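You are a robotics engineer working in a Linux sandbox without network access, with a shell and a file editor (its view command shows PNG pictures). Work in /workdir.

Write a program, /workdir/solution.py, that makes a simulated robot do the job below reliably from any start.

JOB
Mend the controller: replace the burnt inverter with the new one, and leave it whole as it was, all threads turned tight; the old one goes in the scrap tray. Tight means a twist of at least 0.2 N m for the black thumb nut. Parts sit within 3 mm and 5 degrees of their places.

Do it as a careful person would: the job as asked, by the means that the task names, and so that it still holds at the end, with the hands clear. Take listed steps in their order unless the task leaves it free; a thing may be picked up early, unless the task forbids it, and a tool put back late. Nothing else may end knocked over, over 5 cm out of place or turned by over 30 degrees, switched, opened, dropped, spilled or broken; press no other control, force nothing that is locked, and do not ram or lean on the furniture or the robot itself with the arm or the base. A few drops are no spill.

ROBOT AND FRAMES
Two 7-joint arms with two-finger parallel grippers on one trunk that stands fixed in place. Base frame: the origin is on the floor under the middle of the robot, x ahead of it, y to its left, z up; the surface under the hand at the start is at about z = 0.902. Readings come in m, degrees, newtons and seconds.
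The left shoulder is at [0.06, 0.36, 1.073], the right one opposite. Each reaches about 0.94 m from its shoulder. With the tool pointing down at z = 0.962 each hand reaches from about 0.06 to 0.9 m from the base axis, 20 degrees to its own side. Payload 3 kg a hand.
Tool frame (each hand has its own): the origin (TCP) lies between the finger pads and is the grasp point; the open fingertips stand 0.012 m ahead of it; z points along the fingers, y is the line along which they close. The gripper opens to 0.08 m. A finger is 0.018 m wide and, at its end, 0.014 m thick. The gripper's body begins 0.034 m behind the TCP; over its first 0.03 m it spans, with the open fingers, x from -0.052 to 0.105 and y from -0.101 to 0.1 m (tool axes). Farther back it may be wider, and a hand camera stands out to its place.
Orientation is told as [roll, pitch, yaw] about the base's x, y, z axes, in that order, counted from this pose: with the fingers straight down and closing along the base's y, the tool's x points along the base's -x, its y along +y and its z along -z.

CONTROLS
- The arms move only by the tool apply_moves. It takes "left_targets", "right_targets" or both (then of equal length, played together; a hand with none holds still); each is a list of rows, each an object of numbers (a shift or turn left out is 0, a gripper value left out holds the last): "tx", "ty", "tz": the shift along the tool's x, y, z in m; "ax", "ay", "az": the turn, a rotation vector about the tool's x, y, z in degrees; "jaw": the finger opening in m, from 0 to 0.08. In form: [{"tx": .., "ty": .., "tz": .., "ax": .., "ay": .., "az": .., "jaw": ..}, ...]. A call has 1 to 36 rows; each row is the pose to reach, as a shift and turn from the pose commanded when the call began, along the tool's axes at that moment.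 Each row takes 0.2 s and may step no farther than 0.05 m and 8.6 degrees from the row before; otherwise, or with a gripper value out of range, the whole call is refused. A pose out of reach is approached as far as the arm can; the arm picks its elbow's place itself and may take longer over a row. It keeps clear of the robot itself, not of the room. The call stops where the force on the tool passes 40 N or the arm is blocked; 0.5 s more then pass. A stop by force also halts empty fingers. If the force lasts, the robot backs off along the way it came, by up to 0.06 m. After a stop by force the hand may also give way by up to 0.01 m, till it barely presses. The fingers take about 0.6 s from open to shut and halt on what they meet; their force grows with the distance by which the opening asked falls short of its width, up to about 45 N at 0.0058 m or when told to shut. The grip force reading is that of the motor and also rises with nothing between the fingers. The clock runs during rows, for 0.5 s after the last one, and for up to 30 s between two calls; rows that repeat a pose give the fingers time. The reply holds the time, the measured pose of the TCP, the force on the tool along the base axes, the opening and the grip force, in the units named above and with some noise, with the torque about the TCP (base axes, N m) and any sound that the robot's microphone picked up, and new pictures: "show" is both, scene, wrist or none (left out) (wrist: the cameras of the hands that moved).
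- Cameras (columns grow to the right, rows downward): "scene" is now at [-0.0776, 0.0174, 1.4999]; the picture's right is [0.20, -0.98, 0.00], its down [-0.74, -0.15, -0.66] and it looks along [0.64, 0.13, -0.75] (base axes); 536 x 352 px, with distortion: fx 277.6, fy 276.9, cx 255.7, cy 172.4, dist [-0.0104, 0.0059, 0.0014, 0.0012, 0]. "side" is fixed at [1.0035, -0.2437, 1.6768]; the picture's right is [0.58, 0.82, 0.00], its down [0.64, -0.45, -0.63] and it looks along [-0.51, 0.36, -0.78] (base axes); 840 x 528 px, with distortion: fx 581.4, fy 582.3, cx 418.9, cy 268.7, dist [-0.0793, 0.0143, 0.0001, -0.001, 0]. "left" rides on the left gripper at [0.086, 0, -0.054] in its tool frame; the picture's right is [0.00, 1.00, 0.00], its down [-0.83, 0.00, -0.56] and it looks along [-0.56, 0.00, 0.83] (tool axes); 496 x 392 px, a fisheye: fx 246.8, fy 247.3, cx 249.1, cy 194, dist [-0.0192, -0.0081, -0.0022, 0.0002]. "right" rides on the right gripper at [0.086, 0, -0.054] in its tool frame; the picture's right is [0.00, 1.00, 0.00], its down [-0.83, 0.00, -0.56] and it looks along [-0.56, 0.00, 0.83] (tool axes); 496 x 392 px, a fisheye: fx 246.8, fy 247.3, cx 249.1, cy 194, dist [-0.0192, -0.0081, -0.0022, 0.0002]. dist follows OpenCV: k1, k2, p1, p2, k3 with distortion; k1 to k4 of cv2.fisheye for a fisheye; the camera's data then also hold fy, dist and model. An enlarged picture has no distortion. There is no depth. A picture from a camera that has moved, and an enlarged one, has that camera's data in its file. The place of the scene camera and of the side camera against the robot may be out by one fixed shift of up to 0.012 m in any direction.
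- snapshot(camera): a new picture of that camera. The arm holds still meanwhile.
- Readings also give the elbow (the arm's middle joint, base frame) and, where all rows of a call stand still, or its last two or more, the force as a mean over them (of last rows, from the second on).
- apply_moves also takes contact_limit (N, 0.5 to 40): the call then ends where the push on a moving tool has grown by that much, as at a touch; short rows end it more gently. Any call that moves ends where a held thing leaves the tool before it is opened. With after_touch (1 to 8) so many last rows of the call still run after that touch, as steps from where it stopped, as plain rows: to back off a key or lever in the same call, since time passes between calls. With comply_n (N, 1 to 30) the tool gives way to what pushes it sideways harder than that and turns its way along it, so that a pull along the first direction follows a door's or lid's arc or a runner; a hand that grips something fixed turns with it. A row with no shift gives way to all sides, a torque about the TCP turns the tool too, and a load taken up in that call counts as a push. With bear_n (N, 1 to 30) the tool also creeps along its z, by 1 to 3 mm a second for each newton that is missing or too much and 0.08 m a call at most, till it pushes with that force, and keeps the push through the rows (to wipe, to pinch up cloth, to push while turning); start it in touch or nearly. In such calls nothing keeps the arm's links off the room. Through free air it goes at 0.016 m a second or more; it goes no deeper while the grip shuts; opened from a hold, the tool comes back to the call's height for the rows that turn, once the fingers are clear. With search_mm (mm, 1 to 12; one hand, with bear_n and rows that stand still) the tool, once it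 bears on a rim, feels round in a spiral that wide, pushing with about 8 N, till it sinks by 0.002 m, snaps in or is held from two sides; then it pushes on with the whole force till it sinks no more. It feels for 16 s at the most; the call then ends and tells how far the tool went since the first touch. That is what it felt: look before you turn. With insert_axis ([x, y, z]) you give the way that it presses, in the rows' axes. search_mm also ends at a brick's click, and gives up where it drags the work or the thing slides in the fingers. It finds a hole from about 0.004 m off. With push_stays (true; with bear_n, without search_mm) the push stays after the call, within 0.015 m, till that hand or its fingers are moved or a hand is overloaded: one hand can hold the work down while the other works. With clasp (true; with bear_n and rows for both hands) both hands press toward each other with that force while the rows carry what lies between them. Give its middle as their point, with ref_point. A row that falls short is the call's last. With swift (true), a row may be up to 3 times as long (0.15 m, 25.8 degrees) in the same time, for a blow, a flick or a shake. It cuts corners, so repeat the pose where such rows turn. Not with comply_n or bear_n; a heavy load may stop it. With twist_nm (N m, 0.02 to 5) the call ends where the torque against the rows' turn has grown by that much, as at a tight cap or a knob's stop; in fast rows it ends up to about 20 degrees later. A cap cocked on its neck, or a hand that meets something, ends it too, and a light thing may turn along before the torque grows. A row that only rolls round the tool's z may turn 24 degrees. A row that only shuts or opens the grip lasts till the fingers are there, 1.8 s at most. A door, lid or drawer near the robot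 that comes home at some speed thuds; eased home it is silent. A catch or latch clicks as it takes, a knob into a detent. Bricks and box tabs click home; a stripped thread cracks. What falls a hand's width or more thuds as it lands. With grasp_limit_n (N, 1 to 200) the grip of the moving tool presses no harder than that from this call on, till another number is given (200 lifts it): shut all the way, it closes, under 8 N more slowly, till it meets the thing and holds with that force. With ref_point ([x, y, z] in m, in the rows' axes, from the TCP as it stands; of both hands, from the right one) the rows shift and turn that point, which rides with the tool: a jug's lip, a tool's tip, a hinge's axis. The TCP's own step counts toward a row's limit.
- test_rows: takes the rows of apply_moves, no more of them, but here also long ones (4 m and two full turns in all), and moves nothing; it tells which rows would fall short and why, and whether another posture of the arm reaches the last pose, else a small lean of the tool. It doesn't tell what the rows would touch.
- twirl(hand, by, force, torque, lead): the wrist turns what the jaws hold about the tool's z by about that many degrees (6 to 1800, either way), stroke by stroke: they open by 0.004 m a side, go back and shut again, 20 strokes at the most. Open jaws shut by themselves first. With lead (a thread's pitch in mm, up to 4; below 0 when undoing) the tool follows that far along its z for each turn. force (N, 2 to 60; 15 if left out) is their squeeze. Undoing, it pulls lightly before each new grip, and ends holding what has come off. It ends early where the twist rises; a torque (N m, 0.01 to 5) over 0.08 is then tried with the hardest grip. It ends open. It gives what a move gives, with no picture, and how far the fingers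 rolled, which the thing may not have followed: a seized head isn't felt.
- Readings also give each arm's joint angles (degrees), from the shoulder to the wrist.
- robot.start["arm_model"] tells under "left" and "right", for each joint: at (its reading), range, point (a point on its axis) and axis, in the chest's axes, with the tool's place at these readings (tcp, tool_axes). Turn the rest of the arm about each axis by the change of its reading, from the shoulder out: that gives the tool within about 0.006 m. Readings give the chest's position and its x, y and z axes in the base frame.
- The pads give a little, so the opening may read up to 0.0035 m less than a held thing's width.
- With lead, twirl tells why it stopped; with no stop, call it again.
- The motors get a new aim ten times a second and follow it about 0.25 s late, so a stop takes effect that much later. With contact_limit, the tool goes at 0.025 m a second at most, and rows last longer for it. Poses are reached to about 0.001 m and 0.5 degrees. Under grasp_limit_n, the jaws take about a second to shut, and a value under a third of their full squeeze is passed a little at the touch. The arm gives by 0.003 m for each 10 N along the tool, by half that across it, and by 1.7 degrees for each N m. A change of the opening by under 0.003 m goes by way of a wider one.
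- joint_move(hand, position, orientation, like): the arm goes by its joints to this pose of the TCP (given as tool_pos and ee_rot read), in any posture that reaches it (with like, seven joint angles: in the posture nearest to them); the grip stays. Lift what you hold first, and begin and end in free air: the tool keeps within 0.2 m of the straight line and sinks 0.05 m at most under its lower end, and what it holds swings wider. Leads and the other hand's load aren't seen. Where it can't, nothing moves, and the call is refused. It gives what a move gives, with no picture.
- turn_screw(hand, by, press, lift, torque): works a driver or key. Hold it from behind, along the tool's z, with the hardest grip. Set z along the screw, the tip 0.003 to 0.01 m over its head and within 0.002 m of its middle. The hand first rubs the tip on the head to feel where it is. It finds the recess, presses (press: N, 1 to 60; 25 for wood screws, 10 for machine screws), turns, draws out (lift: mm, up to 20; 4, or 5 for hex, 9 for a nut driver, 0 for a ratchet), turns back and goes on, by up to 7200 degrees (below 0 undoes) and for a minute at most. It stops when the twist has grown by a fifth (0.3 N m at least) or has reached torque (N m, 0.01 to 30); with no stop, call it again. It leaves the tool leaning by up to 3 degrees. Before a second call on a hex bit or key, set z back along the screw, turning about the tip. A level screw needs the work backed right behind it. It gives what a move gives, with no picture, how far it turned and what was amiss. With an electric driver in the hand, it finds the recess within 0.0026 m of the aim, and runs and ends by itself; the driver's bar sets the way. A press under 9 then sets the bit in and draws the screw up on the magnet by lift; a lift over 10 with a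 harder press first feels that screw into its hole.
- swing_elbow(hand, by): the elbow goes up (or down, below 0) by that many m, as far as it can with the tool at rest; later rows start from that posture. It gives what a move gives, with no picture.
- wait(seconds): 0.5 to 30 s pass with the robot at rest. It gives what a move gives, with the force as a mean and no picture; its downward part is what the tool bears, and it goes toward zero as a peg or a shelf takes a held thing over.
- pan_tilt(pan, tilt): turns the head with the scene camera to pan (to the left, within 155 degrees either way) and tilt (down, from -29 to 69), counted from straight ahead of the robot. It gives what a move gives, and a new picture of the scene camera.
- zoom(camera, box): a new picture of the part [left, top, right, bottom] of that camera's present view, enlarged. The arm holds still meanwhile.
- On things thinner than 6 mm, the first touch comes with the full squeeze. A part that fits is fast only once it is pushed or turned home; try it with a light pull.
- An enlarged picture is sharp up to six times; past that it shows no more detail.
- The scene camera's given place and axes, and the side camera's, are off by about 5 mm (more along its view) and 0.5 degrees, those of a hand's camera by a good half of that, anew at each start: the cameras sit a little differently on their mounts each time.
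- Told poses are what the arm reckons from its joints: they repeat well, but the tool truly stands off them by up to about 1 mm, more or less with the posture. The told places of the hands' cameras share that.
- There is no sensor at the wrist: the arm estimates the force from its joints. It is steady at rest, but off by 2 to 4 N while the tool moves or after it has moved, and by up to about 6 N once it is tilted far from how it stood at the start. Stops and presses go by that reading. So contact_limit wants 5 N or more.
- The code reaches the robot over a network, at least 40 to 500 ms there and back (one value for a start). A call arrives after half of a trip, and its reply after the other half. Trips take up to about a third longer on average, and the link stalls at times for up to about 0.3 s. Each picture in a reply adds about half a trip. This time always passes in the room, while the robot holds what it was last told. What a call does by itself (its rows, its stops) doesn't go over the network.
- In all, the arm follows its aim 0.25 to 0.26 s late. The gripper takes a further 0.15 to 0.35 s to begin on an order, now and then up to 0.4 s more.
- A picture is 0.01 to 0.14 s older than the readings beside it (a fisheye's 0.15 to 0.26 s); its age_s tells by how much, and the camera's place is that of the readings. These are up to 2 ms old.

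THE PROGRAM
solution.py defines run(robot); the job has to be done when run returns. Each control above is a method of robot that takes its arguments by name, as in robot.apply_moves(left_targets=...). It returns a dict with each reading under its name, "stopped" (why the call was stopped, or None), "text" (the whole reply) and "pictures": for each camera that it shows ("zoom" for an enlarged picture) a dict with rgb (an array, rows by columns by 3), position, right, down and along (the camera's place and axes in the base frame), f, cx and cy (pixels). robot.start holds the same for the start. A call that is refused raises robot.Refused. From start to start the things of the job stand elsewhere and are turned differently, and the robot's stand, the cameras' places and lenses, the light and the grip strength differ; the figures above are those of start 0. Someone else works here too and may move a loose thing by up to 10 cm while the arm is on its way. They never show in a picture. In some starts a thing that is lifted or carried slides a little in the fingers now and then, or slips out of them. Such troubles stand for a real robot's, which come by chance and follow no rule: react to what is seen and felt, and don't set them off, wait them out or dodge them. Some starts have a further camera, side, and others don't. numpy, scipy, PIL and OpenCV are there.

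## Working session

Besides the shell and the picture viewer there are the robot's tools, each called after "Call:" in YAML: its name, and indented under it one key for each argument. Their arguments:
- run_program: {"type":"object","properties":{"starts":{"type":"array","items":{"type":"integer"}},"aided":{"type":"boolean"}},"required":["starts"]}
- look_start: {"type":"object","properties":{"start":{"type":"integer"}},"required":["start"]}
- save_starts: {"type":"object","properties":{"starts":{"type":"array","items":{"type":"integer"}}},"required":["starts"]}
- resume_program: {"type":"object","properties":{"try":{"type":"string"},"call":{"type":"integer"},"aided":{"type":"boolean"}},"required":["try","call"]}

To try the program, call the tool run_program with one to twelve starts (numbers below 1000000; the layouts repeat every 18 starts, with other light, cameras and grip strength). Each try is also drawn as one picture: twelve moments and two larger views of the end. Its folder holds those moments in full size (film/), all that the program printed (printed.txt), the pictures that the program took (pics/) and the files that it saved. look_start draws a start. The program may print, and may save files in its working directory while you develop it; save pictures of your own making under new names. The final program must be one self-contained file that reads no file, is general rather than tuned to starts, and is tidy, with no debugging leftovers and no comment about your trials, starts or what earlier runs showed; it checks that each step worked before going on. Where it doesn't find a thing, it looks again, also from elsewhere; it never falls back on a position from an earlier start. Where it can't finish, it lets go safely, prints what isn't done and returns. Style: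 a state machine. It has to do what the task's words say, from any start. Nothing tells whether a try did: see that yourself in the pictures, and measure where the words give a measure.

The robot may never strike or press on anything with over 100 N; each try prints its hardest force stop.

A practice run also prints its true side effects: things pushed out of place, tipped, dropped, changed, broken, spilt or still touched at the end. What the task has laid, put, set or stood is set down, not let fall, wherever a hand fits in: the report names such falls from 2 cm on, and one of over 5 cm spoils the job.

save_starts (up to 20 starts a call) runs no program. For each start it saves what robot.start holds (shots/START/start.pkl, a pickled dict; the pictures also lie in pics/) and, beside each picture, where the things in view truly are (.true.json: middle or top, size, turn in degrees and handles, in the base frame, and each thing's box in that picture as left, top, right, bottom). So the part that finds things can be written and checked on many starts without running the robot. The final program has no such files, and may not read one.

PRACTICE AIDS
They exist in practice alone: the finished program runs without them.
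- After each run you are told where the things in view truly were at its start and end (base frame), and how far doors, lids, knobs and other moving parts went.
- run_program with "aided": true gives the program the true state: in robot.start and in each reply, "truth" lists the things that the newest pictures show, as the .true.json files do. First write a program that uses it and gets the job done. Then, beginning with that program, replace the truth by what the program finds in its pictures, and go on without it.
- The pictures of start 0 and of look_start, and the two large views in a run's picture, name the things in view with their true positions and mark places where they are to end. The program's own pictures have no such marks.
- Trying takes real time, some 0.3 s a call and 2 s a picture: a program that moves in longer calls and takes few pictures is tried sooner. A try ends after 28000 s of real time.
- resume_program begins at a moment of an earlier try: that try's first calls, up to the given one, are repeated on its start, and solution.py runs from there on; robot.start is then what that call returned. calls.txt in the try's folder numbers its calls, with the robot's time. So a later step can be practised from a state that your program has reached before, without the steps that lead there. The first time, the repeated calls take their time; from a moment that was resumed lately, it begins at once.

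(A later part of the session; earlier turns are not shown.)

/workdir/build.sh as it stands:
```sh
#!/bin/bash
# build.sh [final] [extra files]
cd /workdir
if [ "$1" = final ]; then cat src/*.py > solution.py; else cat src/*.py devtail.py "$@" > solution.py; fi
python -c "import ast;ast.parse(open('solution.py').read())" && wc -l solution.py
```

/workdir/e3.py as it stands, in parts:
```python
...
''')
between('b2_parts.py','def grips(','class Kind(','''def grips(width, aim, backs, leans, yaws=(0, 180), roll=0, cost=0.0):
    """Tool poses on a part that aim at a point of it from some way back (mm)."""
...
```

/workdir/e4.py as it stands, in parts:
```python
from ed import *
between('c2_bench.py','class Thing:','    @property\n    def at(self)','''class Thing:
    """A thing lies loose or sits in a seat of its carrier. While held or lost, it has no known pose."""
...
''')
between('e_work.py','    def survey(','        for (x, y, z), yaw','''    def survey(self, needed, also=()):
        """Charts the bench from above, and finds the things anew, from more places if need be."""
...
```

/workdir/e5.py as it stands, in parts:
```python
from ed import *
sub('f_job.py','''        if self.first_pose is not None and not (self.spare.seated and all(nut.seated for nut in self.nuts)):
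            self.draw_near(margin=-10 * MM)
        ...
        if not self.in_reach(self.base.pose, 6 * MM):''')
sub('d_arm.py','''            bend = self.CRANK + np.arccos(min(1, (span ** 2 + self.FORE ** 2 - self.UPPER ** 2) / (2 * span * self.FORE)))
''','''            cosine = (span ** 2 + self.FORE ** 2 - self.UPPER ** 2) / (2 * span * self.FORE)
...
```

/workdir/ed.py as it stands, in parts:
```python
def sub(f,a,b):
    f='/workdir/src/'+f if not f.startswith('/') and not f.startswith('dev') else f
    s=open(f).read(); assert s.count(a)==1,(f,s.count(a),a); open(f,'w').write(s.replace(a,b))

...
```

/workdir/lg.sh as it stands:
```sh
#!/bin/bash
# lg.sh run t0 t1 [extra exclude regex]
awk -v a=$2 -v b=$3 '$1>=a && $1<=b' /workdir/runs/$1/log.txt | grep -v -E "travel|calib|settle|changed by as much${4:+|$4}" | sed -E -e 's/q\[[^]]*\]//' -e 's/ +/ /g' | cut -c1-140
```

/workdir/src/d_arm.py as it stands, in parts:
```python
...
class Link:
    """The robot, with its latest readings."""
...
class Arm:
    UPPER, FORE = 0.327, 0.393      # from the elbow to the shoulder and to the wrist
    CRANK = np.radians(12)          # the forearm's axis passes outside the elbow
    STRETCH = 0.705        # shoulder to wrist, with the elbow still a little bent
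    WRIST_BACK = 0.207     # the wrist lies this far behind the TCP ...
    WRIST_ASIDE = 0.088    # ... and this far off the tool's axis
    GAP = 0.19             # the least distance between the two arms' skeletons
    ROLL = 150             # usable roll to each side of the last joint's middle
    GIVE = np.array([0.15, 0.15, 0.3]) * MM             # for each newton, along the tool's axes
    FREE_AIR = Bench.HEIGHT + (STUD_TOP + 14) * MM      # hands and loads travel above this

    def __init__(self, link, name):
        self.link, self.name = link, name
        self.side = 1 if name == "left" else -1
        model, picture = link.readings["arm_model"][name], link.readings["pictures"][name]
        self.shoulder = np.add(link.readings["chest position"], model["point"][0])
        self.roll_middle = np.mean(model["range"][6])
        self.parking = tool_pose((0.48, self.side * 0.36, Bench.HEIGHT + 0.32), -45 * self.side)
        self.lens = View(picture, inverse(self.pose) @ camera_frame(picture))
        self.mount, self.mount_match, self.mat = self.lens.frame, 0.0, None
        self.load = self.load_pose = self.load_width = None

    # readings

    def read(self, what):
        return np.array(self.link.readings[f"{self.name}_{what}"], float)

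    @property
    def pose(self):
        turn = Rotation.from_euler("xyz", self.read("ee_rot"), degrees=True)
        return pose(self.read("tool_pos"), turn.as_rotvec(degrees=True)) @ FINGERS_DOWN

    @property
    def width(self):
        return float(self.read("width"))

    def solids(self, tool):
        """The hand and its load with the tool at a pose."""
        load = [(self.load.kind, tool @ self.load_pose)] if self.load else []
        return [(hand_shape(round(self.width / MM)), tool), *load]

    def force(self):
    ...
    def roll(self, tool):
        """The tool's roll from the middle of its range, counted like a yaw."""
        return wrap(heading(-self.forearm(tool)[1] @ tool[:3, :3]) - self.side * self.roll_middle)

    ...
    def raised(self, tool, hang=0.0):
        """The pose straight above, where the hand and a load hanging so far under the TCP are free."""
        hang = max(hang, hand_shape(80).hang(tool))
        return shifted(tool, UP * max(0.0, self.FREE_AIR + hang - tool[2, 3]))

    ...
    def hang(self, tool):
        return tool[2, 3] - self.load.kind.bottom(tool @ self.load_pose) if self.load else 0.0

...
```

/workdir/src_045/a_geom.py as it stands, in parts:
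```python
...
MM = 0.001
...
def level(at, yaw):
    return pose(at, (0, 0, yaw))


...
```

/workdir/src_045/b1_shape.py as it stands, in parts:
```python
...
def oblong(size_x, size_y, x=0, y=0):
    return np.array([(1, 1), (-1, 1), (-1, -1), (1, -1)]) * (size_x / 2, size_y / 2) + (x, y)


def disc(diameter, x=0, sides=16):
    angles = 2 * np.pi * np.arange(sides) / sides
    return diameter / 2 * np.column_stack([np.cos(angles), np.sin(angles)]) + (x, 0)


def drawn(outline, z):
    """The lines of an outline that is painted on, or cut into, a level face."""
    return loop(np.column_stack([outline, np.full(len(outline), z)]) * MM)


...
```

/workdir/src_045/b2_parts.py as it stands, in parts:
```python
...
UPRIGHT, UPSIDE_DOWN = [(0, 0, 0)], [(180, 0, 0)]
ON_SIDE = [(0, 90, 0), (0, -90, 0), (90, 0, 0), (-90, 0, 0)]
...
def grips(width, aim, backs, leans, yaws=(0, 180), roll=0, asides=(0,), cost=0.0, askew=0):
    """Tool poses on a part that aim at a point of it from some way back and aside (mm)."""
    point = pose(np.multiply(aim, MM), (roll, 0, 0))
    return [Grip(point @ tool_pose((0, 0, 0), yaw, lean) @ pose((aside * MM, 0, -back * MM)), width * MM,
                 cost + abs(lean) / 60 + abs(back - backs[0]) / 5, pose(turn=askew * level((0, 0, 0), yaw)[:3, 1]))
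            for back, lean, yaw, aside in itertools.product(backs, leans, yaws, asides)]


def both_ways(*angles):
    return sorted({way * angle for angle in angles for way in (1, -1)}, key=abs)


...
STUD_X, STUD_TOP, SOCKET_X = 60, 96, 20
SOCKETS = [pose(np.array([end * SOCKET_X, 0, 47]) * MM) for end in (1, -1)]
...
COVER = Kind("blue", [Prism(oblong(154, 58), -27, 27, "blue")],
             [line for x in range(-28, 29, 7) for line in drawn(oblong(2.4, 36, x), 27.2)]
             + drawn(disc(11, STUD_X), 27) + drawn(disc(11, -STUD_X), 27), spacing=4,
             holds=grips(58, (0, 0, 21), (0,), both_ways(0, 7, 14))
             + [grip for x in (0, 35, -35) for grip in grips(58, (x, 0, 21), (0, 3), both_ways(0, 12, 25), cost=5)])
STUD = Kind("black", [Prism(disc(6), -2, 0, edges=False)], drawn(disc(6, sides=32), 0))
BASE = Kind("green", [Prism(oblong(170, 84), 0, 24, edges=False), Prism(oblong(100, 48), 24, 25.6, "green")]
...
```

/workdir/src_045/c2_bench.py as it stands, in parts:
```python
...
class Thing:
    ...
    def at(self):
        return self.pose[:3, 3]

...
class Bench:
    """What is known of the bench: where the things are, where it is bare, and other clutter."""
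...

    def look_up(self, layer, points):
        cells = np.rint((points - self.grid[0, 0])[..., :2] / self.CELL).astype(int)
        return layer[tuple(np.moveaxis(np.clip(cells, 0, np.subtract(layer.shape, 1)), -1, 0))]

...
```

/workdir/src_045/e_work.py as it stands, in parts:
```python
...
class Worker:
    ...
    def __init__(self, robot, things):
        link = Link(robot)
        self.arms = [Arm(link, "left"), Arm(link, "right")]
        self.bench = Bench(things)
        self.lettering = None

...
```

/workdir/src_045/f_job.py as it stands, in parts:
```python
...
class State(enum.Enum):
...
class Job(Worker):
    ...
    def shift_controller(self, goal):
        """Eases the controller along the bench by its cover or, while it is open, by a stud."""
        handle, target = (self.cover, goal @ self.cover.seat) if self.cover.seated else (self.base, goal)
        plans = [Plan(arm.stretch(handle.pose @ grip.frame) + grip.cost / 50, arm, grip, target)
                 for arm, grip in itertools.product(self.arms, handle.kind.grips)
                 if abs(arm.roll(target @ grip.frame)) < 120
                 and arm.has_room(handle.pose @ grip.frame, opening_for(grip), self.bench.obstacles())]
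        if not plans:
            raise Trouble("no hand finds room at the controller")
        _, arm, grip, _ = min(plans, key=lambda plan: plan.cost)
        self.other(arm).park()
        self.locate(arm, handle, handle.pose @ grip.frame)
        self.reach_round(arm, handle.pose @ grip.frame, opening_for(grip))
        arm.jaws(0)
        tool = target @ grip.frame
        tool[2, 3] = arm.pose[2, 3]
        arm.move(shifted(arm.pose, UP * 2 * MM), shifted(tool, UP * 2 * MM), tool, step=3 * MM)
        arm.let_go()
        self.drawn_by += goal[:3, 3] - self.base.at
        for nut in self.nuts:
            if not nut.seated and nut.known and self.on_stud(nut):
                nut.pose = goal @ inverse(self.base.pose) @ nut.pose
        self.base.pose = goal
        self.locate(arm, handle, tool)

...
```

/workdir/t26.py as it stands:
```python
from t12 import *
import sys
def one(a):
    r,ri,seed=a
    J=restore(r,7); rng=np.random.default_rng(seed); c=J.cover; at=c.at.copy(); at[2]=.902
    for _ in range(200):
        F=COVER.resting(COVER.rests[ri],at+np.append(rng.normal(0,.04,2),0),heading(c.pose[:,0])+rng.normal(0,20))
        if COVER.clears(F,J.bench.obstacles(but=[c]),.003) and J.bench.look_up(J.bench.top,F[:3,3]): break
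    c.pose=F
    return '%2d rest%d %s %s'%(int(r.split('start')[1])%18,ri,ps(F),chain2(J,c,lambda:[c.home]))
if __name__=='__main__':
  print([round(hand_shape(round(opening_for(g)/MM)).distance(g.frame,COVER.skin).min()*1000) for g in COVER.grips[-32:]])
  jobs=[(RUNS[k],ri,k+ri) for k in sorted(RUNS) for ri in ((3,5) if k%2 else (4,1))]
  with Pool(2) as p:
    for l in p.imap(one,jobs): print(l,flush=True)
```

```bash
cd /workdir && export OMP_NUM_THREADS=1 && python - <<'E'
from ed import *
sub('b2_parts.py','''             + drawn(disc(11, STUD_X), 27) + drawn(disc(11, -STUD_X), 27), spacing=4,
             holds=grips(58, (0, 0, 21), (0,), both_ways(0, 7, 14))
             + [grip for x in (0, 35, -35) for grip in grips(58, (x, 0, 21), (0, 3), both_ways(0, 12, 25), cost=5)])
''','''             + drawn(disc(11, STUD_X), 27) + drawn(disc(11, -STUD_X), 27) + drawn(oblong(148, 52), -27),
             spacing=4, rests=UPRIGHT + ON_SIDE + UPSIDE_DOWN,
             holds=grips(58, (0, 0, 21), (0,), both_ways(0, 7, 14))
             + [grip for x in (0, 35, -35) for grip in grips(58, (x, 0, 21), (0, 3), (0, 12, -12, 25), cost=5)]
             + [grip for x, yaw in ((40, 0), (-40, 180)) for width, roll in ((58, 0), (54, 90), (58, 180), (54, 270))
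                for grip in grips(width, (x, 0, 0), (30,), (35, 45, 55, 90), (yaw,), roll, cost=8)])
''')
sub('c2_bench.py','''    def look_up(self, layer, points):''','''    @property
    def free_air(self):
        """Hands and loads travel above this: clear of the studs, and of a cover that stands on its end."""
        tops = [thing.at[2] + COVER.hang(thing.pose) for thing in self.things if thing.kind is COVER and thing.known]
        return max([self.HEIGHT + STUD_TOP * MM, *tops]) + 14 * MM

    def look_up(self, layer, points):''')
sub('d_arm.py','''    GIVE = np.array([0.15, 0.15, 0.3]) * MM             # for each newton, along the tool's axes
    FREE_AIR = Bench.HEIGHT + (STUD_TOP + 14) * MM      # hands and loads travel above this

    def __init__(self, link, name):
        self.link, self.name = link, name''','''    GIVE = np.array([0.15, 0.15, 0.3]) * MM      # for each newton, along the tool's axes

    def __init__(self, link, name, bench):
        self.link, self.name, self.bench = link, name, bench''')
sub('d_arm.py','self.FREE_AIR','self.bench.free_air')
sub('e_work.py','''        link = Link(robot)
        self.arms = [Arm(link, "left"), Arm(link, "right")]
        self.bench = Bench(things)
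''','''        link, self.bench = Link(robot), Bench(things)
        self.arms = [Arm(link, name, self.bench) for name in ("left", "right")]
''')
sub('f_job.py','''                 if abs(arm.roll(target @ grip.frame)) < 120
''','''                 if grip.frame[2, 2] < -0.9 and abs(arm.roll(target @ grip.frame)) < 120
''')
E
sed -i 's/COVER.grips\[-32:\]/COVER.grips/' t26.py; timeout 560 python t26.py
```

```text
[7, 6, 7, 6, 7, 6, 7, 6, 7, 6, 7, 6, 7, 6, 7, 6, 7, 6, 7, 6, 7, 6, 7, 6, 7, 6, 7, 6, 7, 6, 7, 6, 7, 6, 7, 6, 7, 6, 7, 6, 7, 6, 7, 6, 7, 6, 7, 6, 7, 6, 7, 6, 7, 6, 7, 6, 7, 6, 7, 7, 7, 7, 6, 6, 6, 7, 6, 6, 6, 7, 6, 6, 6, 6, 6, 6, 6, 6, 6, 6, 6, 6, 6, 6, 6, 6, 6, 6, 6, 6]
 0 rest4 (866.0 -255.6 931.0 y60.0 t90.0) r w54 35>55 t90 | r w54 0>0 t90 | r w58 35>55 t0  4s
 0 rest1 (853.4 -157.1 979.0 y66.7 t90.0) r w58 45>45 t90 | l w58 55>35 t0  2s
 1 rest3 (702.4 283.2 931.0 y-146.7 t90.0) l w54 35>55 t90 | l w58 55>35 t0  2s
 1 rest5 (722.9 330.7 929.0 y-152.9 t0.0) r w58 45>45 t90 | l w58 55>35 t0  2s
 2 rest4 (584.3 -219.8 931.0 y117.0 t90.0) r w54 35>55 t90 | l w58 35>55 t0  1s
 2 rest1 (567.1 -278.5 979.0 y85.7 t90.0) l w58 65>25 t0 | l w58 0>0 t0  1s
 3 rest3 (832.6 -103.1 931.0 y128.6 t90.0) - | shift[13.  8.] | r w54 45>45 t90 | l w58 35>55 t0  3s
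 3 rest5 (772.3 -74.5 929.0 y169.2 t0.0) shift[ 0. 25.] | r w58 35>55 t90 | l w58 55>35 t0  2s
 4 rest4 (520.5 -53.7 931.0 y62.7 t90.0) l w54 35>55 t90 | r w58 55>35 t0  3s
 4 rest1 (558.0 -53.2 979.0 y85.0 t90.0) l w58 65>25 t0 | r w58 0>0 t0  1s
 5 rest3 (561.1 -243.0 931.0 y153.1 t90.0) r w54 35>55 t90 | r w58 35>55 t0  3s
 5 rest5 (586.5 -218.5 929.0 y164.7 t0.0) l w58 35>55 t90 | r w58 55>35 t0  1s
 6 rest4 (546.3 261.9 931.0 y74.3 t90.0) l w54 35>55 t90 | r w58 55>35 t0  2s
 6 rest1 (590.4 302.9 979.0 y84.5 t90.0) l w58 65>25 t0 | l w58 0>0 t0  1s
 7 rest3 (575.8 -9.6 931.0 y74.3 t90.0) l w54 35>55 t90 | l w58 55>35 t0  3s
 7 rest5 (619.7 61.3 929.0 y104.8 t0.0) r w58 35>55 t90 | l w58 65>25 t0 | r w58 14>14 t0  4s
 8 rest4 (659.3 -260.2 931.0 y160.1 t90.0) r w54 45>45 t90 | r w58 55>35 t0  2s
 8 rest1 (587.2 -249.6 979.0 y117.0 t90.0) r w54 35>55 t90 | r w54 35>55 t90 | r w58 55>35 t0  3s
 9 rest3 (640.0 -318.7 931.0 y104.6 t90.0) r w54 35>55 t90 | l w54 0>0 t90 | l w58 35>55 t0  4s
 9 rest5 (641.6 -340.0 929.0 y110.2 t0.0) r w58 35>55 t90 | l w58 35>55 t0  2s
10 rest4 (601.2 360.3 931.0 y110.5 t90.0) l w54 35>55 t90 | l w58 55>35 t0  2s
10 rest1 (601.2 394.2 979.0 y114.5 t90.0) l w58 55>35 t0  0s
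11 rest3 (591.9 -209.7 931.0 y110.4 t90.0) r w54 35>55 t90 | r w58 45>45 t0  2s
11 rest5 (566.8 -204.9 929.0 y110.8 t0.0) r w58 35>55 t90 | l w58 35>55 t0  2s
12 rest4 (632.4 -245.0 931.0 y121.6 t90.0) r w54 35>55 t90 | l w58 45>45 t0  3s
12 rest1 (600.8 -201.6 979.0 y164.2 t90.0) r w58 35>55 t0  0s
13 rest3 (666.4 -185.5 931.0 y110.9 t90.0) l w54 45>45 t90 | r w58 45>45 t0  1s
13 rest5 (675.9 -187.9 929.0 y122.3 t0.0) r w58 45>45 t90 | l w58 45>45 t0  1s
14 rest4 (612.6 85.4 931.0 y103.3 t90.0) l w54 45>45 t90 | l w58 55>35 t0  2s
14 rest1 (572.7 93.1 979.0 y97.7 t90.0) l w58 55>35 t0 | l w58 0>0 t0  1s
15 rest3 (546.3 -80.2 931.0 y107.9 t90.0) r w54 35>55 t90 | r w58 55>35 t0  3s
15 rest5 (576.2 -112.6 929.0 y117.4 t0.0) r w58 35>55 t90 | l w58 35>55 t0  2s
16 rest4 (576.0 -81.9 931.0 y118.0 t90.0) r w54 35>55 t90 | l w58 35>55 t0  2s
16 rest1 (540.0 -205.8 979.0 y90.4 t90.0) l w58 55>35 t0  0s
17 rest3 (576.1 -161.5 931.0 y117.9 t90.0) r w54 35>55 t90 | r w58 35>55 t0  2s
17 rest5 (534.6 -257.9 929.0 y64.0 t0.0) l w58 35>55 t90 | r w58 55>35 t0  2s
```

```bash
cd /workdir && head -5 top0.py > res274.py && cat >> res274.py <<'E'
def prepare(job):
    job.spare.seat = job.burnt.seat = SOCKETS[0]; job.sound.seat = SOCKETS[1]; job.spare.seated = job.sound.seated = True
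    for t in (job.cover, *job.nuts): t.seated = False
    job.base.pose = job.first_pose = level((.719,-.012,.902), 97); job.scrapped = True
    job.machine[State.FIND] = (job.look_round, State.COVER_ON)
E
./build.sh res274.py
```

```text
1890 solution.py
```

Call:
resume_program:
  try: "045_start274"
  call: 306
  aided: true

```text
start 274: the program ran to its end; ended at 1919 s after 502 calls; force stops 0; side effects: none; picture: runs/046_start274/film.png
truly, at the start (base frame, m): motor controller base middle [0.719, -0.012, 0.95], turned -94.0 degrees; inverter middle [0.593, 0.173, 0.923], turned -21.0 degrees; blue controller cover middle [0.719, -0.012, 0.953], turned -94.0 degrees; black thumb nut middle [0.723, 0.048, 0.987], turned -94.0 degrees; black thumb nut middle [0.715, -0.071, 0.987], turned -94.0 degrees; scrap top [0.71, -0.215, 0.906], turned -90.0 degrees; scrap tray middle [0.71, -0.215, 0.919], turned -90.0 degrees; spares holder middle [0.7, 0.19, 0.909], turned -90.0 degrees; parts scale tare button middle [0.612, -0.505, 0.921], slid to -0.0 (shut 0.0, open 0.002); parts scale middle [0.698, -0.45, 0.911], turned -90.0 degrees; safety goggles middle [0.898, 0.15, 0.939], turned -70.0 degrees
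truly, at the end (base frame, m): motor controller base middle [0.737, -0.002, 0.95], turned -94.0 degrees; inverter middle [0.736, -0.022, 0.949], turned -94.0 degrees; blue controller cover middle [0.737, -0.002, 0.953], turned -94.0 degrees; black thumb nut middle [0.684, 0.148, 0.914], turned -177.0 degrees; black thumb nut middle [0.741, 0.058, 0.987], turned 47.0 degrees; burnt inverter middle [0.709, -0.194, 0.927], turned -90.0 degrees; scrap top [0.71, -0.215, 0.906], turned -90.0 degrees; parts scale tare button middle [0.612, -0.505, 0.921], slid to -0.0 (shut 0.0, open 0.002); parts scale middle [0.698, -0.45, 0.911], turned -90.0 degrees; scrap tray middle [0.71, -0.215, 0.919], turned -90.0 degrees; spares holder middle [0.7, 0.19, 0.909], turned -90.0 degrees
truly, parts that move: parts scale tare button slides from 0 (shut) to 2 (open) mm: -0 at the start, -0 to -0 on the way, -0 at the end; left rework bench drawer slides from 0 (shut) to 415 (open) mm: 0 at the start, 0 to 0 on the way, 0 at the end
put the cover on: the controller is not where it was
do the nuts up tight: the thumb nut cannot be gripped as it must be
do the nuts up tight: the thumb nut cannot be gripped as it must be
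do the nuts up tight: the thumb nut cannot be gripped as it must be
do the nuts up tight: the thumb nut cannot be gripped as it must be
do the nuts up tight: the thumb nut cannot be gripped as it must be
do the nuts up tight: the thumb nut cannot be gripped as it must be
do the nuts up tight: the thumb nut cannot be gripped as it must be
Not done: do the nuts up tight; leave the controller in its place
```

```bash
cd /workdir && ./lg.sh 046_start274 0 1250 "stroke|elbow" | cut -c1-125 | head -150
```

```text
 752.4 fit#0 COVER n7 v2 (707.8 -20.4 952.0 y86.9 t0.0) like 0.04 err [179.79 -19.42 21.01] yaw -90.0 tilt 90
 752.4 fit#1 COVER n1 v2 (708.7 -18.9 950.9 y86.5 t2.5) like 0.04 err [180.66 -17.94 19.88] yaw -90.0 tilt 90
 757.8 fit#2 BASE n7 v2 (719.7 -12.2 900.3 y86.6 t0.0) like 0.57 err [ 0.66 -0.23 -1.75] yaw -93.0 tilt 0
 757.8 fit#3 BASE n1 v2 (719.7 -12.2 900.3 y86.6 t0.0) like 0.57 err [ 0.66 -0.23 -1.75] yaw -93.0 tilt 0
 769.1 fit#4 NUT n7 v2 (708.0 38.3 988.8 y71.2 t0.0) like 0.08 err [ 24.03 -109.74 74.84] yaw -177.0 tilt 90
 769.1 fit#5 NUT n1 v2 (708.4 39.5 991.3 y73.9 t4.5) like 0.09 err [ 24.41 -108.45 77.33] yaw -177.0 tilt 90
 779.4 fit#6 NUT n7 v2 (716.8 -50.8 986.1 y100.3 t0.0) like 0.05 err [126.85 108.22 77.13] yaw 90.0 tilt 0
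 779.4 fit#7 NUT n1 v2 (714.9 -50.9 986.8 y102.8 t11.0) like 0.06 err [124.87 108.11 77.85] yaw 90.0 tilt 0
 785.8 fit#8 COVER n9 v2 (529.8 -1.3 931.9 y90.3 t0.0) like 0.16 err [ 1.82 -0.34 0.91] yaw -90.0 tilt 90
 785.8 fit#9 COVER n31 v2 (531.9 -4.3 918.7 y90.6 t11.1) like 0.20 err [ 3.9 -3.31 -12.26] yaw -90.0 tilt 90
 785.8 fit#10 COVER n31 v2 (535.6 -1.1 931.1 y90.2 t19.9) like 0.23 err [ 7.63 -0.09 0.08] yaw -90.0 tilt 90
 785.8 fit#11 COVER n9 v2 (525.3 -5.6 977.3 y0.3 t90.0) like 0.12 err [-2.71 -4.6 46.32] yaw -90.0 tilt 90
 785.8 fit#12 COVER n31 v2 (526.3 1.5 969.9 y-8.2 t84.5) like 0.36 err [-1.67 2.5 38.95] yaw -90.0 tilt 90
 785.8 fit#13 COVER n31 v2 (527.0 7.0 966.1 y-4.6 t84.3) like 0.36 err [-1.03 7.98 35.1 ] yaw -90.0 tilt 90
 785.8 fit#14 COVER n9 v2 (525.3 -5.6 977.3 y0.3 t90.0) like 0.12 err [-2.71 -4.6 46.32] yaw -90.0 tilt 90
 785.8 fit#15 COVER n31 v2 (526.3 1.5 969.9 y8.4 t95.5) like 0.36 err [-1.67 2.5 38.95] yaw -90.0 tilt 90
 785.8 fit#16 COVER n31 v2 (526.6 -3.9 965.8 y10.5 t95.5) like 0.35 err [-1.44 -2.88 34.84] yaw -90.0 tilt 90
 785.8 fit#17 COVER n9 v2 (527.9 -1.3 929.5 y90.0 t90.0) like 0.68 err [-0.13 -0.34 -1.51] yaw -90.0 tilt 90
 785.8 fit#18 COVER n1 v2 (527.9 -1.3 929.5 y90.0 t90.0) like 0.68 err [-0.13 -0.34 -1.51] yaw -90.0 tilt 90
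 785.8 fit#19 COVER n9 v2 (527.9 -1.4 929.5 y90.1 t90.0) like 0.69 err [-0.11 -0.39 -1.45] yaw -90.0 tilt 90
 785.8 fit#20 COVER n1 v2 (527.9 -1.4 929.5 y90.1 t90.0) like 0.69 err [-0.11 -0.39 -1.45] yaw -90.0 tilt 90
 785.8 fit#21 COVER n9 v2 (529.2 0.7 927.2 y90.2 t0.0) like 0.45 err [ 1.21 1.69 -3.8 ] yaw -90.0 tilt 90
 785.8 fit#22 COVER n31 v2 (529.5 0.7 926.9 y-115.7 t177.4) like 0.49 err [ 1.48 1.67 -4.14] yaw -90.0 tilt 90
 810.1 fit#23 NUT n9 v2 (590.6 -159.7 908.9 y121.7 t0.0) like 0.67 err [ 0.61 -0.69 -0.05] yaw 90.0 tilt 0
 810.1 fit#24 NUT n1 v2 (590.6 -159.7 908.9 y121.7 t0.0) like 0.67 err [ 0.61 -0.69 -0.05] yaw 90.0 tilt 0
 810.1 fit#25 NUT n9 v2 (584.1 -161.4 911.1 y57.5 t90.0) like 0.12 err [-5.87 -2.44 2.05] yaw 90.0 tilt 0
 810.1 fit#26 NUT n31 v2 (590.6 -159.5 908.6 y31.8 t0.7) like 0.67 err [ 0.58 -0.51 -0.42] yaw 90.0 tilt 0
 810.1 fit#27 NUT n1 v2 (590.6 -159.5 908.6 y31.8 t0.7) like 0.67 err [ 0.58 -0.51 -0.42] yaw 90.0 tilt 0
 810.1 fit#28 NUT n9 v2 (590.2 -161.7 915.9 y49.4 t90.0) like 0.11 err [ 0.24 -2.74 6.89] yaw 90.0 tilt 0
 810.1 fit#29 NUT n31 v2 (590.6 -159.5 908.7 y29.3 t0.3) like 0.69 err [ 0.58 -0.55 -0.31] yaw 90.0 tilt 0
 810.1 fit#30 NUT n1 v2 (590.6 -159.5 908.7 y29.3 t0.3) like 0.69 err [ 0.58 -0.55 -0.31] yaw 90.0 tilt 0
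 810.1 fit#31 NUT n9 v2 (591.5 -155.8 910.8 y149.9 t90.0) like 0.14 err [1.55 3.25 1.8 ] yaw 90.0 tilt 0
 810.1 fit#32 NUT n31 v2 (590.6 -159.6 908.8 y151.4 t0.2) like 0.70 err [ 0.62 -0.64 -0.25] yaw 90.0 tilt 0
 810.1 fit#33 NUT n1 v2 (590.6 -159.6 908.8 y151.4 t0.2) like 0.70 err [ 0.62 -0.64 -0.25] yaw 90.0 tilt 0
 810.1 fit#34 NUT n9 v2 (591.6 -155.7 910.8 y59.5 t90.0) like 0.15 err [1.63 3.26 1.77] yaw 90.0 tilt 0
 810.1 fit#35 NUT n31 v2 (590.7 -159.5 908.4 y59.2 t0.7) like 0.68 err [ 0.74 -0.47 -0.6 ] yaw 90.0 tilt 0
 810.1 fit#36 NUT n1 v2 (590.7 -159.5 908.4 y59.2 t0.7) like 0.68 err [ 0.74 -0.47 -0.6 ] yaw 90.0 tilt 0
 810.1 fit#37 NUT n9 v2 (590.6 -159.6 912.7 y120.3 t0.0) like 0.41 err [ 0.64 -0.64 3.71] yaw 90.0 tilt 0
 810.1 fit#38 NUT n31 v2 (590.6 -159.7 912.9 y174.1 t179.7) like 0.42 err [ 0.59 -0.69 3.86] yaw 90.0 tilt 0
 826.5 fit#39 NUT n9 v2 (590.8 -159.5 908.6 y89.6 t0.0) like 0.74 err [ 0.76 -0.53 -0.41] yaw 90.0 tilt 0
 826.5 fit#40 NUT n1 v2 (590.8 -159.5 908.6 y89.6 t0.0) like 0.74 err [ 0.76 -0.53 -0.41] yaw 90.0 tilt 0
 826.5 fit#41 NUT n9 v2 (584.0 -165.7 931.9 y-16.3 t90.0) like 0.10 err [-5.97 -6.67 22.91] yaw 90.0 tilt 0
 826.5 fit#42 NUT n31 v2 (587.8 -162.3 918.5 y-28.1 t25.4) like 0.23 err [-2.22 -3.34 9.49] yaw 90.0 tilt 0
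 826.5 fit#43 NUT n31 v2 (590.8 -159.6 908.6 y-29.0 t0.3) like 0.71 err [ 0.79 -0.57 -0.43] yaw 90.0 tilt 0
 826.5 fit#44 NUT n1 v2 (590.8 -159.6 908.6 y-29.0 t0.3) like 0.71 err [ 0.79 -0.57 -0.43] yaw 90.0 tilt 0
 826.5 fit#45 NUT n9 v2 (588.2 -165.2 925.2 y59.8 t90.0) like 0.10 err [-1.81 -6.17 16.18] yaw 90.0 tilt 0
 826.5 fit#46 NUT n1 v2 (585.6 -165.8 925.3 y67.9 t97.8) like 0.09 err [-4.41 -6.77 16.34] yaw 90.0 tilt 0
 826.5 fit#47 NUT n9 v2 (589.4 -164.3 927.6 y138.8 t90.0) like 0.11 err [-0.59 -5.32 18.64] yaw 90.0 tilt 0
 826.5 fit#48 NUT n31 v2 (590.7 -159.4 908.7 y150.7 t1.4) like 0.72 err [ 0.66 -0.43 -0.32] yaw 90.0 tilt 0
 826.5 fit#49 NUT n1 v2 (590.7 -159.4 908.7 y150.7 t1.4) like 0.72 err [ 0.66 -0.43 -0.32] yaw 90.0 tilt 0
 826.5 fit#50 NUT n9 v2 (584.1 -165.3 931.8 y71.3 t90.0) like 0.11 err [-5.9 -6.34 22.78] yaw 90.0 tilt 0
 826.5 fit#51 NUT n31 v2 (590.7 -159.5 908.5 y60.1 t0.6) like 0.73 err [ 0.68 -0.52 -0.46] yaw 90.0 tilt 0
 826.5 fit#52 NUT n1 v2 (590.7 -159.5 908.5 y60.1 t0.6) like 0.73 err [ 0.68 -0.52 -0.46] yaw 90.0 tilt 0
 826.5 fit#53 NUT n9 v2 (590.7 -159.6 912.6 y89.0 t0.0) like 0.41 err [ 0.74 -0.57 3.64] yaw 90.0 tilt 0
 826.5 fit#54 NUT n31 v2 (590.7 -159.6 912.6 y89.0 t0.0) like 0.41 err [ 0.74 -0.57 3.64] yaw 90.0 tilt 0
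 844.9 fit#55 NUT n9 v2 (982.9 -166.1 909.9 y-8.8 t0.0) like 0.11 err [392.88 -7.08 0.86] yaw 90.0 tilt 0
 844.9 fit#56 NUT n31 v2 (986.5 -162.9 904.3 y-0.5 t43.5) like 0.17 err [396.47 -3.92 -4.74] yaw 90.0 tilt 0
 844.9 fit#57 NUT n31 v2 (987.5 -162.0 903.5 y11.8 t41.9) like 0.19 err [397.52 -2.96 -5.5 ] yaw 90.0 tilt 0
 844.9 fit#58 NUT n9 v2 (975.7 -168.5 916.1 y125.7 t90.0) like 0.07 err [385.66 -9.5 7.12] yaw 90.0 tilt 0
 844.9 fit#59 NUT n1 v2 (976.7 -168.3 915.8 y122.3 t87.5) like 0.07 err [386.69 -9.29 6.78] yaw 90.0 tilt 0
 844.9 fit#60 NUT n9 v2 (990.8 -166.0 910.8 y138.2 t90.0) like 0.07 err [400.76 -6.98 1.8 ] yaw 90.0 tilt 0
 844.9 fit#61 NUT n1 v2 (990.7 -165.9 910.4 y141.4 t87.1) like 0.08 err [400.71 -6.87 1.37] yaw 90.0 tilt 0
 844.9 fit#62 NUT n9 v2 (985.7 -164.4 909.2 y114.3 t90.0) like 0.08 err [395.66 -5.42 0.2 ] yaw 90.0 tilt 0
 844.9 fit#63 NUT n1 v2 (986.2 -164.4 908.9 y114.7 t89.6) like 0.08 err [396.22 -5.39 -0.14] yaw 90.0 tilt 0
 844.9 fit#64 NUT n9 v2 (982.8 -164.3 912.7 y168.6 t90.0) like 0.08 err [392.78 -5.3 3.74] yaw 90.0 tilt 0
 844.9 fit#65 NUT n1 v2 (984.2 -166.7 907.6 y175.2 t90.7) like 0.06 err [394.18 -7.72 -1.36] yaw 90.0 tilt 0
 844.9 fit#66 NUT n9 v2 (992.0 -161.4 906.5 y165.4 t0.0) like 0.09 err [402.01 -2.38 -2.49] yaw 90.0 tilt 0
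 844.9 fit#67 NUT n1 v2 (991.7 -162.1 906.7 y106.9 t169.3) like 0.12 err [401.67 -3.08 -2.33] yaw 90.0 tilt 0
 844.9 fit#68 NUT n31 v2 (992.1 -163.4 908.2 y89.9 t146.7) like 0.25 err [402.15 -4.42 -0.76] yaw 90.0 tilt 0
 844.9 fit#69 NUT n31 v2 (992.1 -163.6 908.2 y95.5 t145.8) like 0.25 err [402.1 -4.59 -0.77] yaw 90.0 tilt 0
 844.9 fit#70 NUT n9 v0 (970.0 -130.0 909.0 y0.0 t0.0) like 0.00 err [380. 29. 0.] yaw 90.0 tilt 0
 844.9 fit#71 NUT n1 v0 (970.0 -130.0 909.0 y0.0 t0.0) like 0.00 err [380. 29. 0.] yaw 90.0 tilt 0
 844.9 fit#72 NUT n9 v0 (970.0 -130.0 914.6 y-0.0 t90.0) like 0.00 err [380. 29. 5.56] yaw 90.0 tilt 0
 844.9 fit#73 NUT n1 v0 (970.0 -130.0 914.6 y-0.0 t90.0) like 0.00 err [380. 29. 5.56] yaw 90.0 tilt 0
 844.9 fit#74 NUT n9 v0 (970.0 -130.0 914.6 y-0.0 t90.0) like 0.00 err [380. 29. 5.56] yaw 90.0 tilt 0
 844.9 fit#75 NUT n1 v0 (970.0 -130.0 914.6 y-0.0 t90.0) like 0.00 err [380. 29. 5.56] yaw 90.0 tilt 0
 844.9 fit#76 NUT n9 v0 (970.0 -130.0 914.6 y0.0 t90.0) like 0.00 err [380. 29. 5.56] yaw 90.0 tilt 0
 844.9 fit#77 NUT n1 v0 (970.0 -130.0 914.6 y0.0 t90.0) like 0.00 err [380. 29. 5.56] yaw 90.0 tilt 0
 844.9 fit#78 NUT n9 v0 (970.0 -130.0 914.6 y-0.0 t90.0) like 0.00 err [380. 29. 5.56] yaw 90.0 tilt 0
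 844.9 fit#79 NUT n1 v0 (970.0 -130.0 914.6 y-0.0 t90.0) like 0.00 err [380. 29. 5.56] yaw 90.0 tilt 0
 844.9 fit#80 NUT n9 v0 (970.0 -130.0 909.0 y0.0 t0.0) like 0.00 err [380. 29. 0.] yaw 90.0 tilt 0
 844.9 fit#81 NUT n1 v0 (970.0 -130.0 909.0 y0.0 t0.0) like 0.00 err [380. 29. 0.] yaw 90.0 tilt 0
 865.6 fit#82 NUT n9 v2 (724.2 212.1 908.7 y103.9 t0.0) like 0.10 err [40.24 64.05 -5.28] yaw -177.0 tilt 90
 865.6 fit#83 NUT n31 v2 (728.0 208.4 905.8 y99.2 t111.3) like 0.15 err [44. 60.36 -8.24] yaw -177.0 tilt 90
 865.6 fit#84 NUT n31 v2 (728.1 208.3 905.5 y70.2 t111.1) like 0.16 err [44.11 60.35 -8.47] yaw -177.0 tilt 90
 865.6 fit#85 NUT n9 v2 (722.8 222.1 916.1 y165.0 t90.0) like 0.11 err [38.77 74.08 2.12] yaw -177.0 tilt 90
 865.6 fit#86 NUT n31 v2 (719.6 224.3 919.1 y174.9 t110.8) like 0.15 err [35.6 76.29 5.15] yaw -177.0 tilt 90
 865.6 fit#87 NUT n31 v2 (717.2 228.0 917.8 y145.5 t111.3) like 0.11 err [33.2 80.04 3.75] yaw -177.0 tilt 90
 865.6 fit#88 NUT n9 v2 (731.3 208.5 911.0 y167.2 t90.0) like 0.13 err [47.31 60.48 -2.99] yaw -177.0 tilt 90
 865.6 fit#89 NUT n31 v2 (733.2 205.5 911.0 y-154.5 t99.4) like 0.28 err [49.25 57.48 -2.96] yaw -177.0 tilt 90
 865.6 fit#90 NUT n31 v2 (733.1 204.0 911.3 y-106.6 t98.8) like 0.27 err [49.11 56. -2.74] yaw -177.0 tilt 90
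 865.6 fit#91 NUT n9 v2 (731.3 208.6 911.0 y77.2 t90.0) like 0.14 err [47.31 60.59 -3.03] yaw -177.0 tilt 90
 865.6 fit#92 NUT n31 v2 (733.2 205.5 911.4 y114.9 t99.7) like 0.29 err [49.22 57.55 -2.57] yaw -177.0 tilt 90
 865.6 fit#93 NUT n31 v2 (733.2 205.5 911.4 y114.9 t99.7) like 0.29 err [49.22 57.55 -2.57] yaw -177.0 tilt 90
 865.6 fit#94 NUT n9 v2 (730.3 212.6 913.2 y-7.1 t90.0) like 0.12 err [46.26 64.63 -0.82] yaw -177.0 tilt 90
 865.6 fit#95 NUT n31 v2 (733.1 211.0 911.4 y21.3 t99.0) like 0.23 err [49.14 62.99 -2.56] yaw -177.0 tilt 90
 865.6 fit#96 NUT n31 v2 (733.3 205.0 910.8 y21.5 t99.0) like 0.26 err [49.26 57.02 -3.19] yaw -177.0 tilt 90
 865.6 fit#97 NUT n9 v2 (727.3 211.0 909.9 y164.4 t0.0) like 0.09 err [43.28 63.04 -4.05] yaw -177.0 tilt 90
 865.6 fit#98 NUT n1 v2 (725.8 210.3 910.3 y60.1 t163.9) like 0.11 err [41.77 62.35 -3.69] yaw -177.0 tilt 90
 894.0 fit#99 NUT n9 v2 (985.6 -347.8 908.4 y17.7 t0.0) like 0.03 err [ 395.63 -188.79 -0.63] yaw 90.0 tilt 0
 894.0 fit#100 NUT n1 v2 (986.3 -347.3 908.3 y18.8 t10.8) like 0.04 err [ 396.27 -188.29 -0.74] yaw 90.0 tilt 0
 894.0 fit#101 NUT n9 v2 (985.9 -341.3 912.4 y13.9 t90.0) like 0.05 err [ 395.9 -182.28 3.41] yaw 90.0 tilt 0
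 894.0 fit#102 NUT n1 v2 (989.5 -340.7 908.0 y2.3 t77.0) like 0.04 err [ 399.53 -181.72 -1.04] yaw 90.0 tilt 0
 894.0 fit#103 NUT n9 v2 (981.0 -343.7 913.3 y103.9 t90.0) like 0.05 err [ 391.04 -184.71 4.29] yaw 90.0 tilt 0
 894.0 fit#104 NUT n1 v2 (984.0 -342.9 918.8 y96.6 t94.2) like 0.05 err [ 394.03 -183.88 9.83] yaw 90.0 tilt 0
 894.0 fit#105 NUT n9 v2 (1003.5 -336.7 913.7 y-8.0 t90.0) like 0.04 err [ 413.47 -177.68 4.66] yaw 90.0 tilt 0
 894.0 fit#106 NUT n1 v2 (1002.8 -337.3 914.1 y-12.6 t92.0) like 0.03 err [ 412.77 -178.28 5.09] yaw 90.0 tilt 0
 894.0 fit#107 NUT n9 v2 (998.2 -337.5 913.3 y81.5 t90.0) like 0.05 err [ 408.18 -178.49 4.27] yaw 90.0 tilt 0
 894.0 fit#108 NUT n1 v2 (997.1 -339.3 916.0 y77.7 t74.8) like 0.02 err [ 407.09 -180.28 7.01] yaw 90.0 tilt 0
 894.0 fit#109 NUT n9 v2 (986.0 -351.2 908.4 y51.7 t0.0) like 0.03 err [ 396.02 -192.22 -0.57] yaw 90.0 tilt 0
 894.0 fit#110 NUT n1 v2 (986.4 -351.1 907.8 y-80.8 t171.6) like 0.04 err [ 396.43 -192.07 -1.19] yaw 90.0 tilt 0
 894.0 fit#111 NUT n1 v2 (986.9 -350.5 907.5 y-86.3 t164.3) like 0.04 err [ 396.92 -191.52 -1.53] yaw 90.0 tilt 0
 908.7 fit#112 NUT n9 v2 (677.9 214.7 905.7 y15.7 t0.0) like 0.12 err [-6.06 66.7 -8.34] yaw -177.0 tilt 90
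 908.7 fit#113 NUT n31 v2 (677.5 215.9 907.7 y16.0 t8.1) like 0.14 err [-6.46 67.85 -6.26] yaw -177.0 tilt 90
 908.7 fit#114 NUT n9 v2 (668.6 206.7 914.7 y75.1 t90.0) like 0.16 err [-15.44 58.66 0.66] yaw -177.0 tilt 90
 908.7 fit#115 NUT n31 v2 (670.6 201.8 905.5 y87.6 t79.4) like 0.22 err [-13.44 53.76 -8.52] yaw -177.0 tilt 90
 908.7 fit#116 NUT n31 v2 (670.6 208.3 905.4 y128.7 t79.3) like 0.20 err [-13.41 60.25 -8.65] yaw -177.0 tilt 90
 908.7 fit#117 NUT n9 v2 (672.5 201.2 913.8 y165.2 t90.0) like 0.21 err [-11.48 53.18 -0.2 ] yaw -177.0 tilt 90
 908.7 fit#118 NUT n31 v2 (674.8 200.7 905.8 y-124.9 t101.7) like 0.20 err [-9.21 52.7 -8.18] yaw -177.0 tilt 90
 908.7 fit#119 NUT n9 v2 (672.5 206.6 914.7 y74.8 t90.0) like 0.21 err [-11.53 58.59 0.68] yaw -177.0 tilt 90
 908.7 fit#120 NUT n31 v2 (674.4 207.8 893.0 y64.7 t100.4) like 0.20 err [ -9.63 59.8 -21. ] yaw -177.0 tilt 90
 908.7 fit#121 NUT n9 v2 (668.5 206.7 909.3 y164.7 t90.0) like 0.18 err [-15.54 58.7 -4.7 ] yaw -177.0 tilt 90
 908.7 fit#122 NUT n31 v2 (668.8 206.2 908.4 y100.8 t88.0) like 0.20 err [-15.17 58.18 -5.55] yaw -177.0 tilt 90
 908.7 fit#123 NUT n9 v2 (678.1 211.6 912.7 y15.2 t0.0) like 0.09 err [-5.95 63.6 -1.3 ] yaw -177.0 tilt 90
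 908.7 fit#124 NUT n1 v2 (677.8 215.5 912.2 y-74.5 t171.1) like 0.09 err [-6.23 67.47 -1.84] yaw -177.0 tilt 90
 926.0 fit#125 NUT n9 v2 (727.2 171.1 907.2 y14.0 t0.0) like 0.11 err [43.19 23.12 -6.82] yaw -177.0 tilt 90
 926.0 fit#126 NUT n31 v2 (731.0 171.5 911.7 y28.3 t72.3) like 0.19 err [46.95 23.51 -2.29] yaw -177.0 tilt 90
 926.0 fit#127 NUT n31 v2 (728.6 172.0 913.3 y49.1 t81.6) like 0.19 err [44.64 23.99 -0.75] yaw -177.0 tilt 90
 926.0 fit#128 NUT n9 v2 (741.1 177.9 916.4 y74.5 t90.0) like 0.10 err [57.15 29.86 2.42] yaw -177.0 tilt 90
 926.0 fit#129 NUT n1 v2 (741.8 179.9 917.3 y74.4 t85.1) like 0.12 err [57.82 31.92 3.33] yaw -177.0 tilt 90
 926.0 fit#130 NUT n9 v2 (730.8 173.0 914.7 y165.5 t90.0) like 0.12 err [46.85 25.02 0.73] yaw -177.0 tilt 90
 926.0 fit#131 NUT n31 v2 (732.8 172.2 914.3 y163.2 t99.3) like 0.27 err [48.78 24.22 0.28] yaw -177.0 tilt 90
 926.0 fit#132 NUT n31 v2 (732.8 172.2 914.3 y163.2 t99.3) like 0.27 err [48.78 24.22 0.28] yaw -177.0 tilt 90
 926.0 fit#133 NUT n9 v2 (731.9 172.4 914.3 y75.0 t90.0) like 0.13 err [47.87 24.41 0.35] yaw -177.0 tilt 90
 926.0 fit#134 NUT n31 v2 (732.8 172.1 914.1 y72.6 t99.0) like 0.27 err [48.77 24.13 0.07] yaw -177.0 tilt 90
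 926.0 fit#135 NUT n31 v2 (732.8 172.1 914.1 y72.6 t99.0) like 0.27 err [48.77 24.13 0.07] yaw -177.0 tilt 90
 926.0 fit#136 NUT n9 v2 (731.9 174.8 914.0 y-14.2 t90.0) like 0.10 err [47.91 26.78 0.02] yaw -177.0 tilt 90
 926.0 fit#137 NUT n31 v2 (732.9 178.2 913.1 y4.6 t99.5) like 0.24 err [48.93 30.19 -0.88] yaw -177.0 tilt 90
 926.0 fit#138 NUT n31 v2 (733.1 181.8 912.2 y33.0 t99.9) like 0.25 err [49.15 33.75 -1.84] yaw -177.0 tilt 90
 926.0 fit#139 NUT n9 v2 (727.1 171.1 911.2 y164.9 t0.0) like 0.09 err [43.14 23.09 -2.79] yaw -177.0 tilt 90
 926.0 fit#140 NUT n1 v2 (727.3 170.9 910.3 y-116.7 t175.1) like 0.10 err [43.31 22.92 -3.67] yaw -177.0 tilt 90
 945.9 fit#141 NUT n9 v2 (683.8 148.7 912.7 y109.4 t0.0) like 0.17 err [-0.16 0.74 -1.33] yaw -177.0 tilt 90
 945.9 fit#142 NUT n31 v2 (685.4 142.7 913.1 y100.2 t90.2) like 0.53 err [ 1.36 -5.28 -0.91] yaw -177.0 tilt 90
 945.9 fit#143 NUT n1 v2 (685.4 142.7 913.1 y100.2 t90.2) like 0.53 err [ 1.36 -5.28 -0.91] yaw -177.0 tilt 90
 945.9 fit#144 NUT n9 v2 (685.1 146.8 912.9 y-11.3 t90.0) like 0.48 err [ 1.08 -1.22 -1.12] yaw -177.0 tilt 90
 945.9 fit#145 NUT n31 v2 (685.1 146.9 913.2 y-4.6 t90.0) like 0.54 err [ 1.1 -1.1 -0.78] yaw -177.0 tilt 90
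 945.9 fit#146 NUT n9 v2 (685.3 142.8 913.0 y78.5 t90.0) like 0.43 err [ 1.31 -5.23 -0.98] yaw -177.0 tilt 90
 945.9 fit#147 NUT n31 v2 (685.3 142.7 913.1 y71.3 t90.1) like 0.54 err [ 1.28 -5.27 -0.94] yaw -177.0 tilt 90
 945.9 fit#148 NUT n1 v2 (685.3 142.7 913.1 y71.3 t90.1) like 0.54 err [ 1.28 -5.27 -0.94] yaw -177.0 tilt 90
 945.9 fit#149 NUT n9 v2 (685.1 146.8 913.0 y168.3 t90.0) like 0.48 err [ 1.11 -1.16 -1.02] yaw -177.0 tilt 90
```

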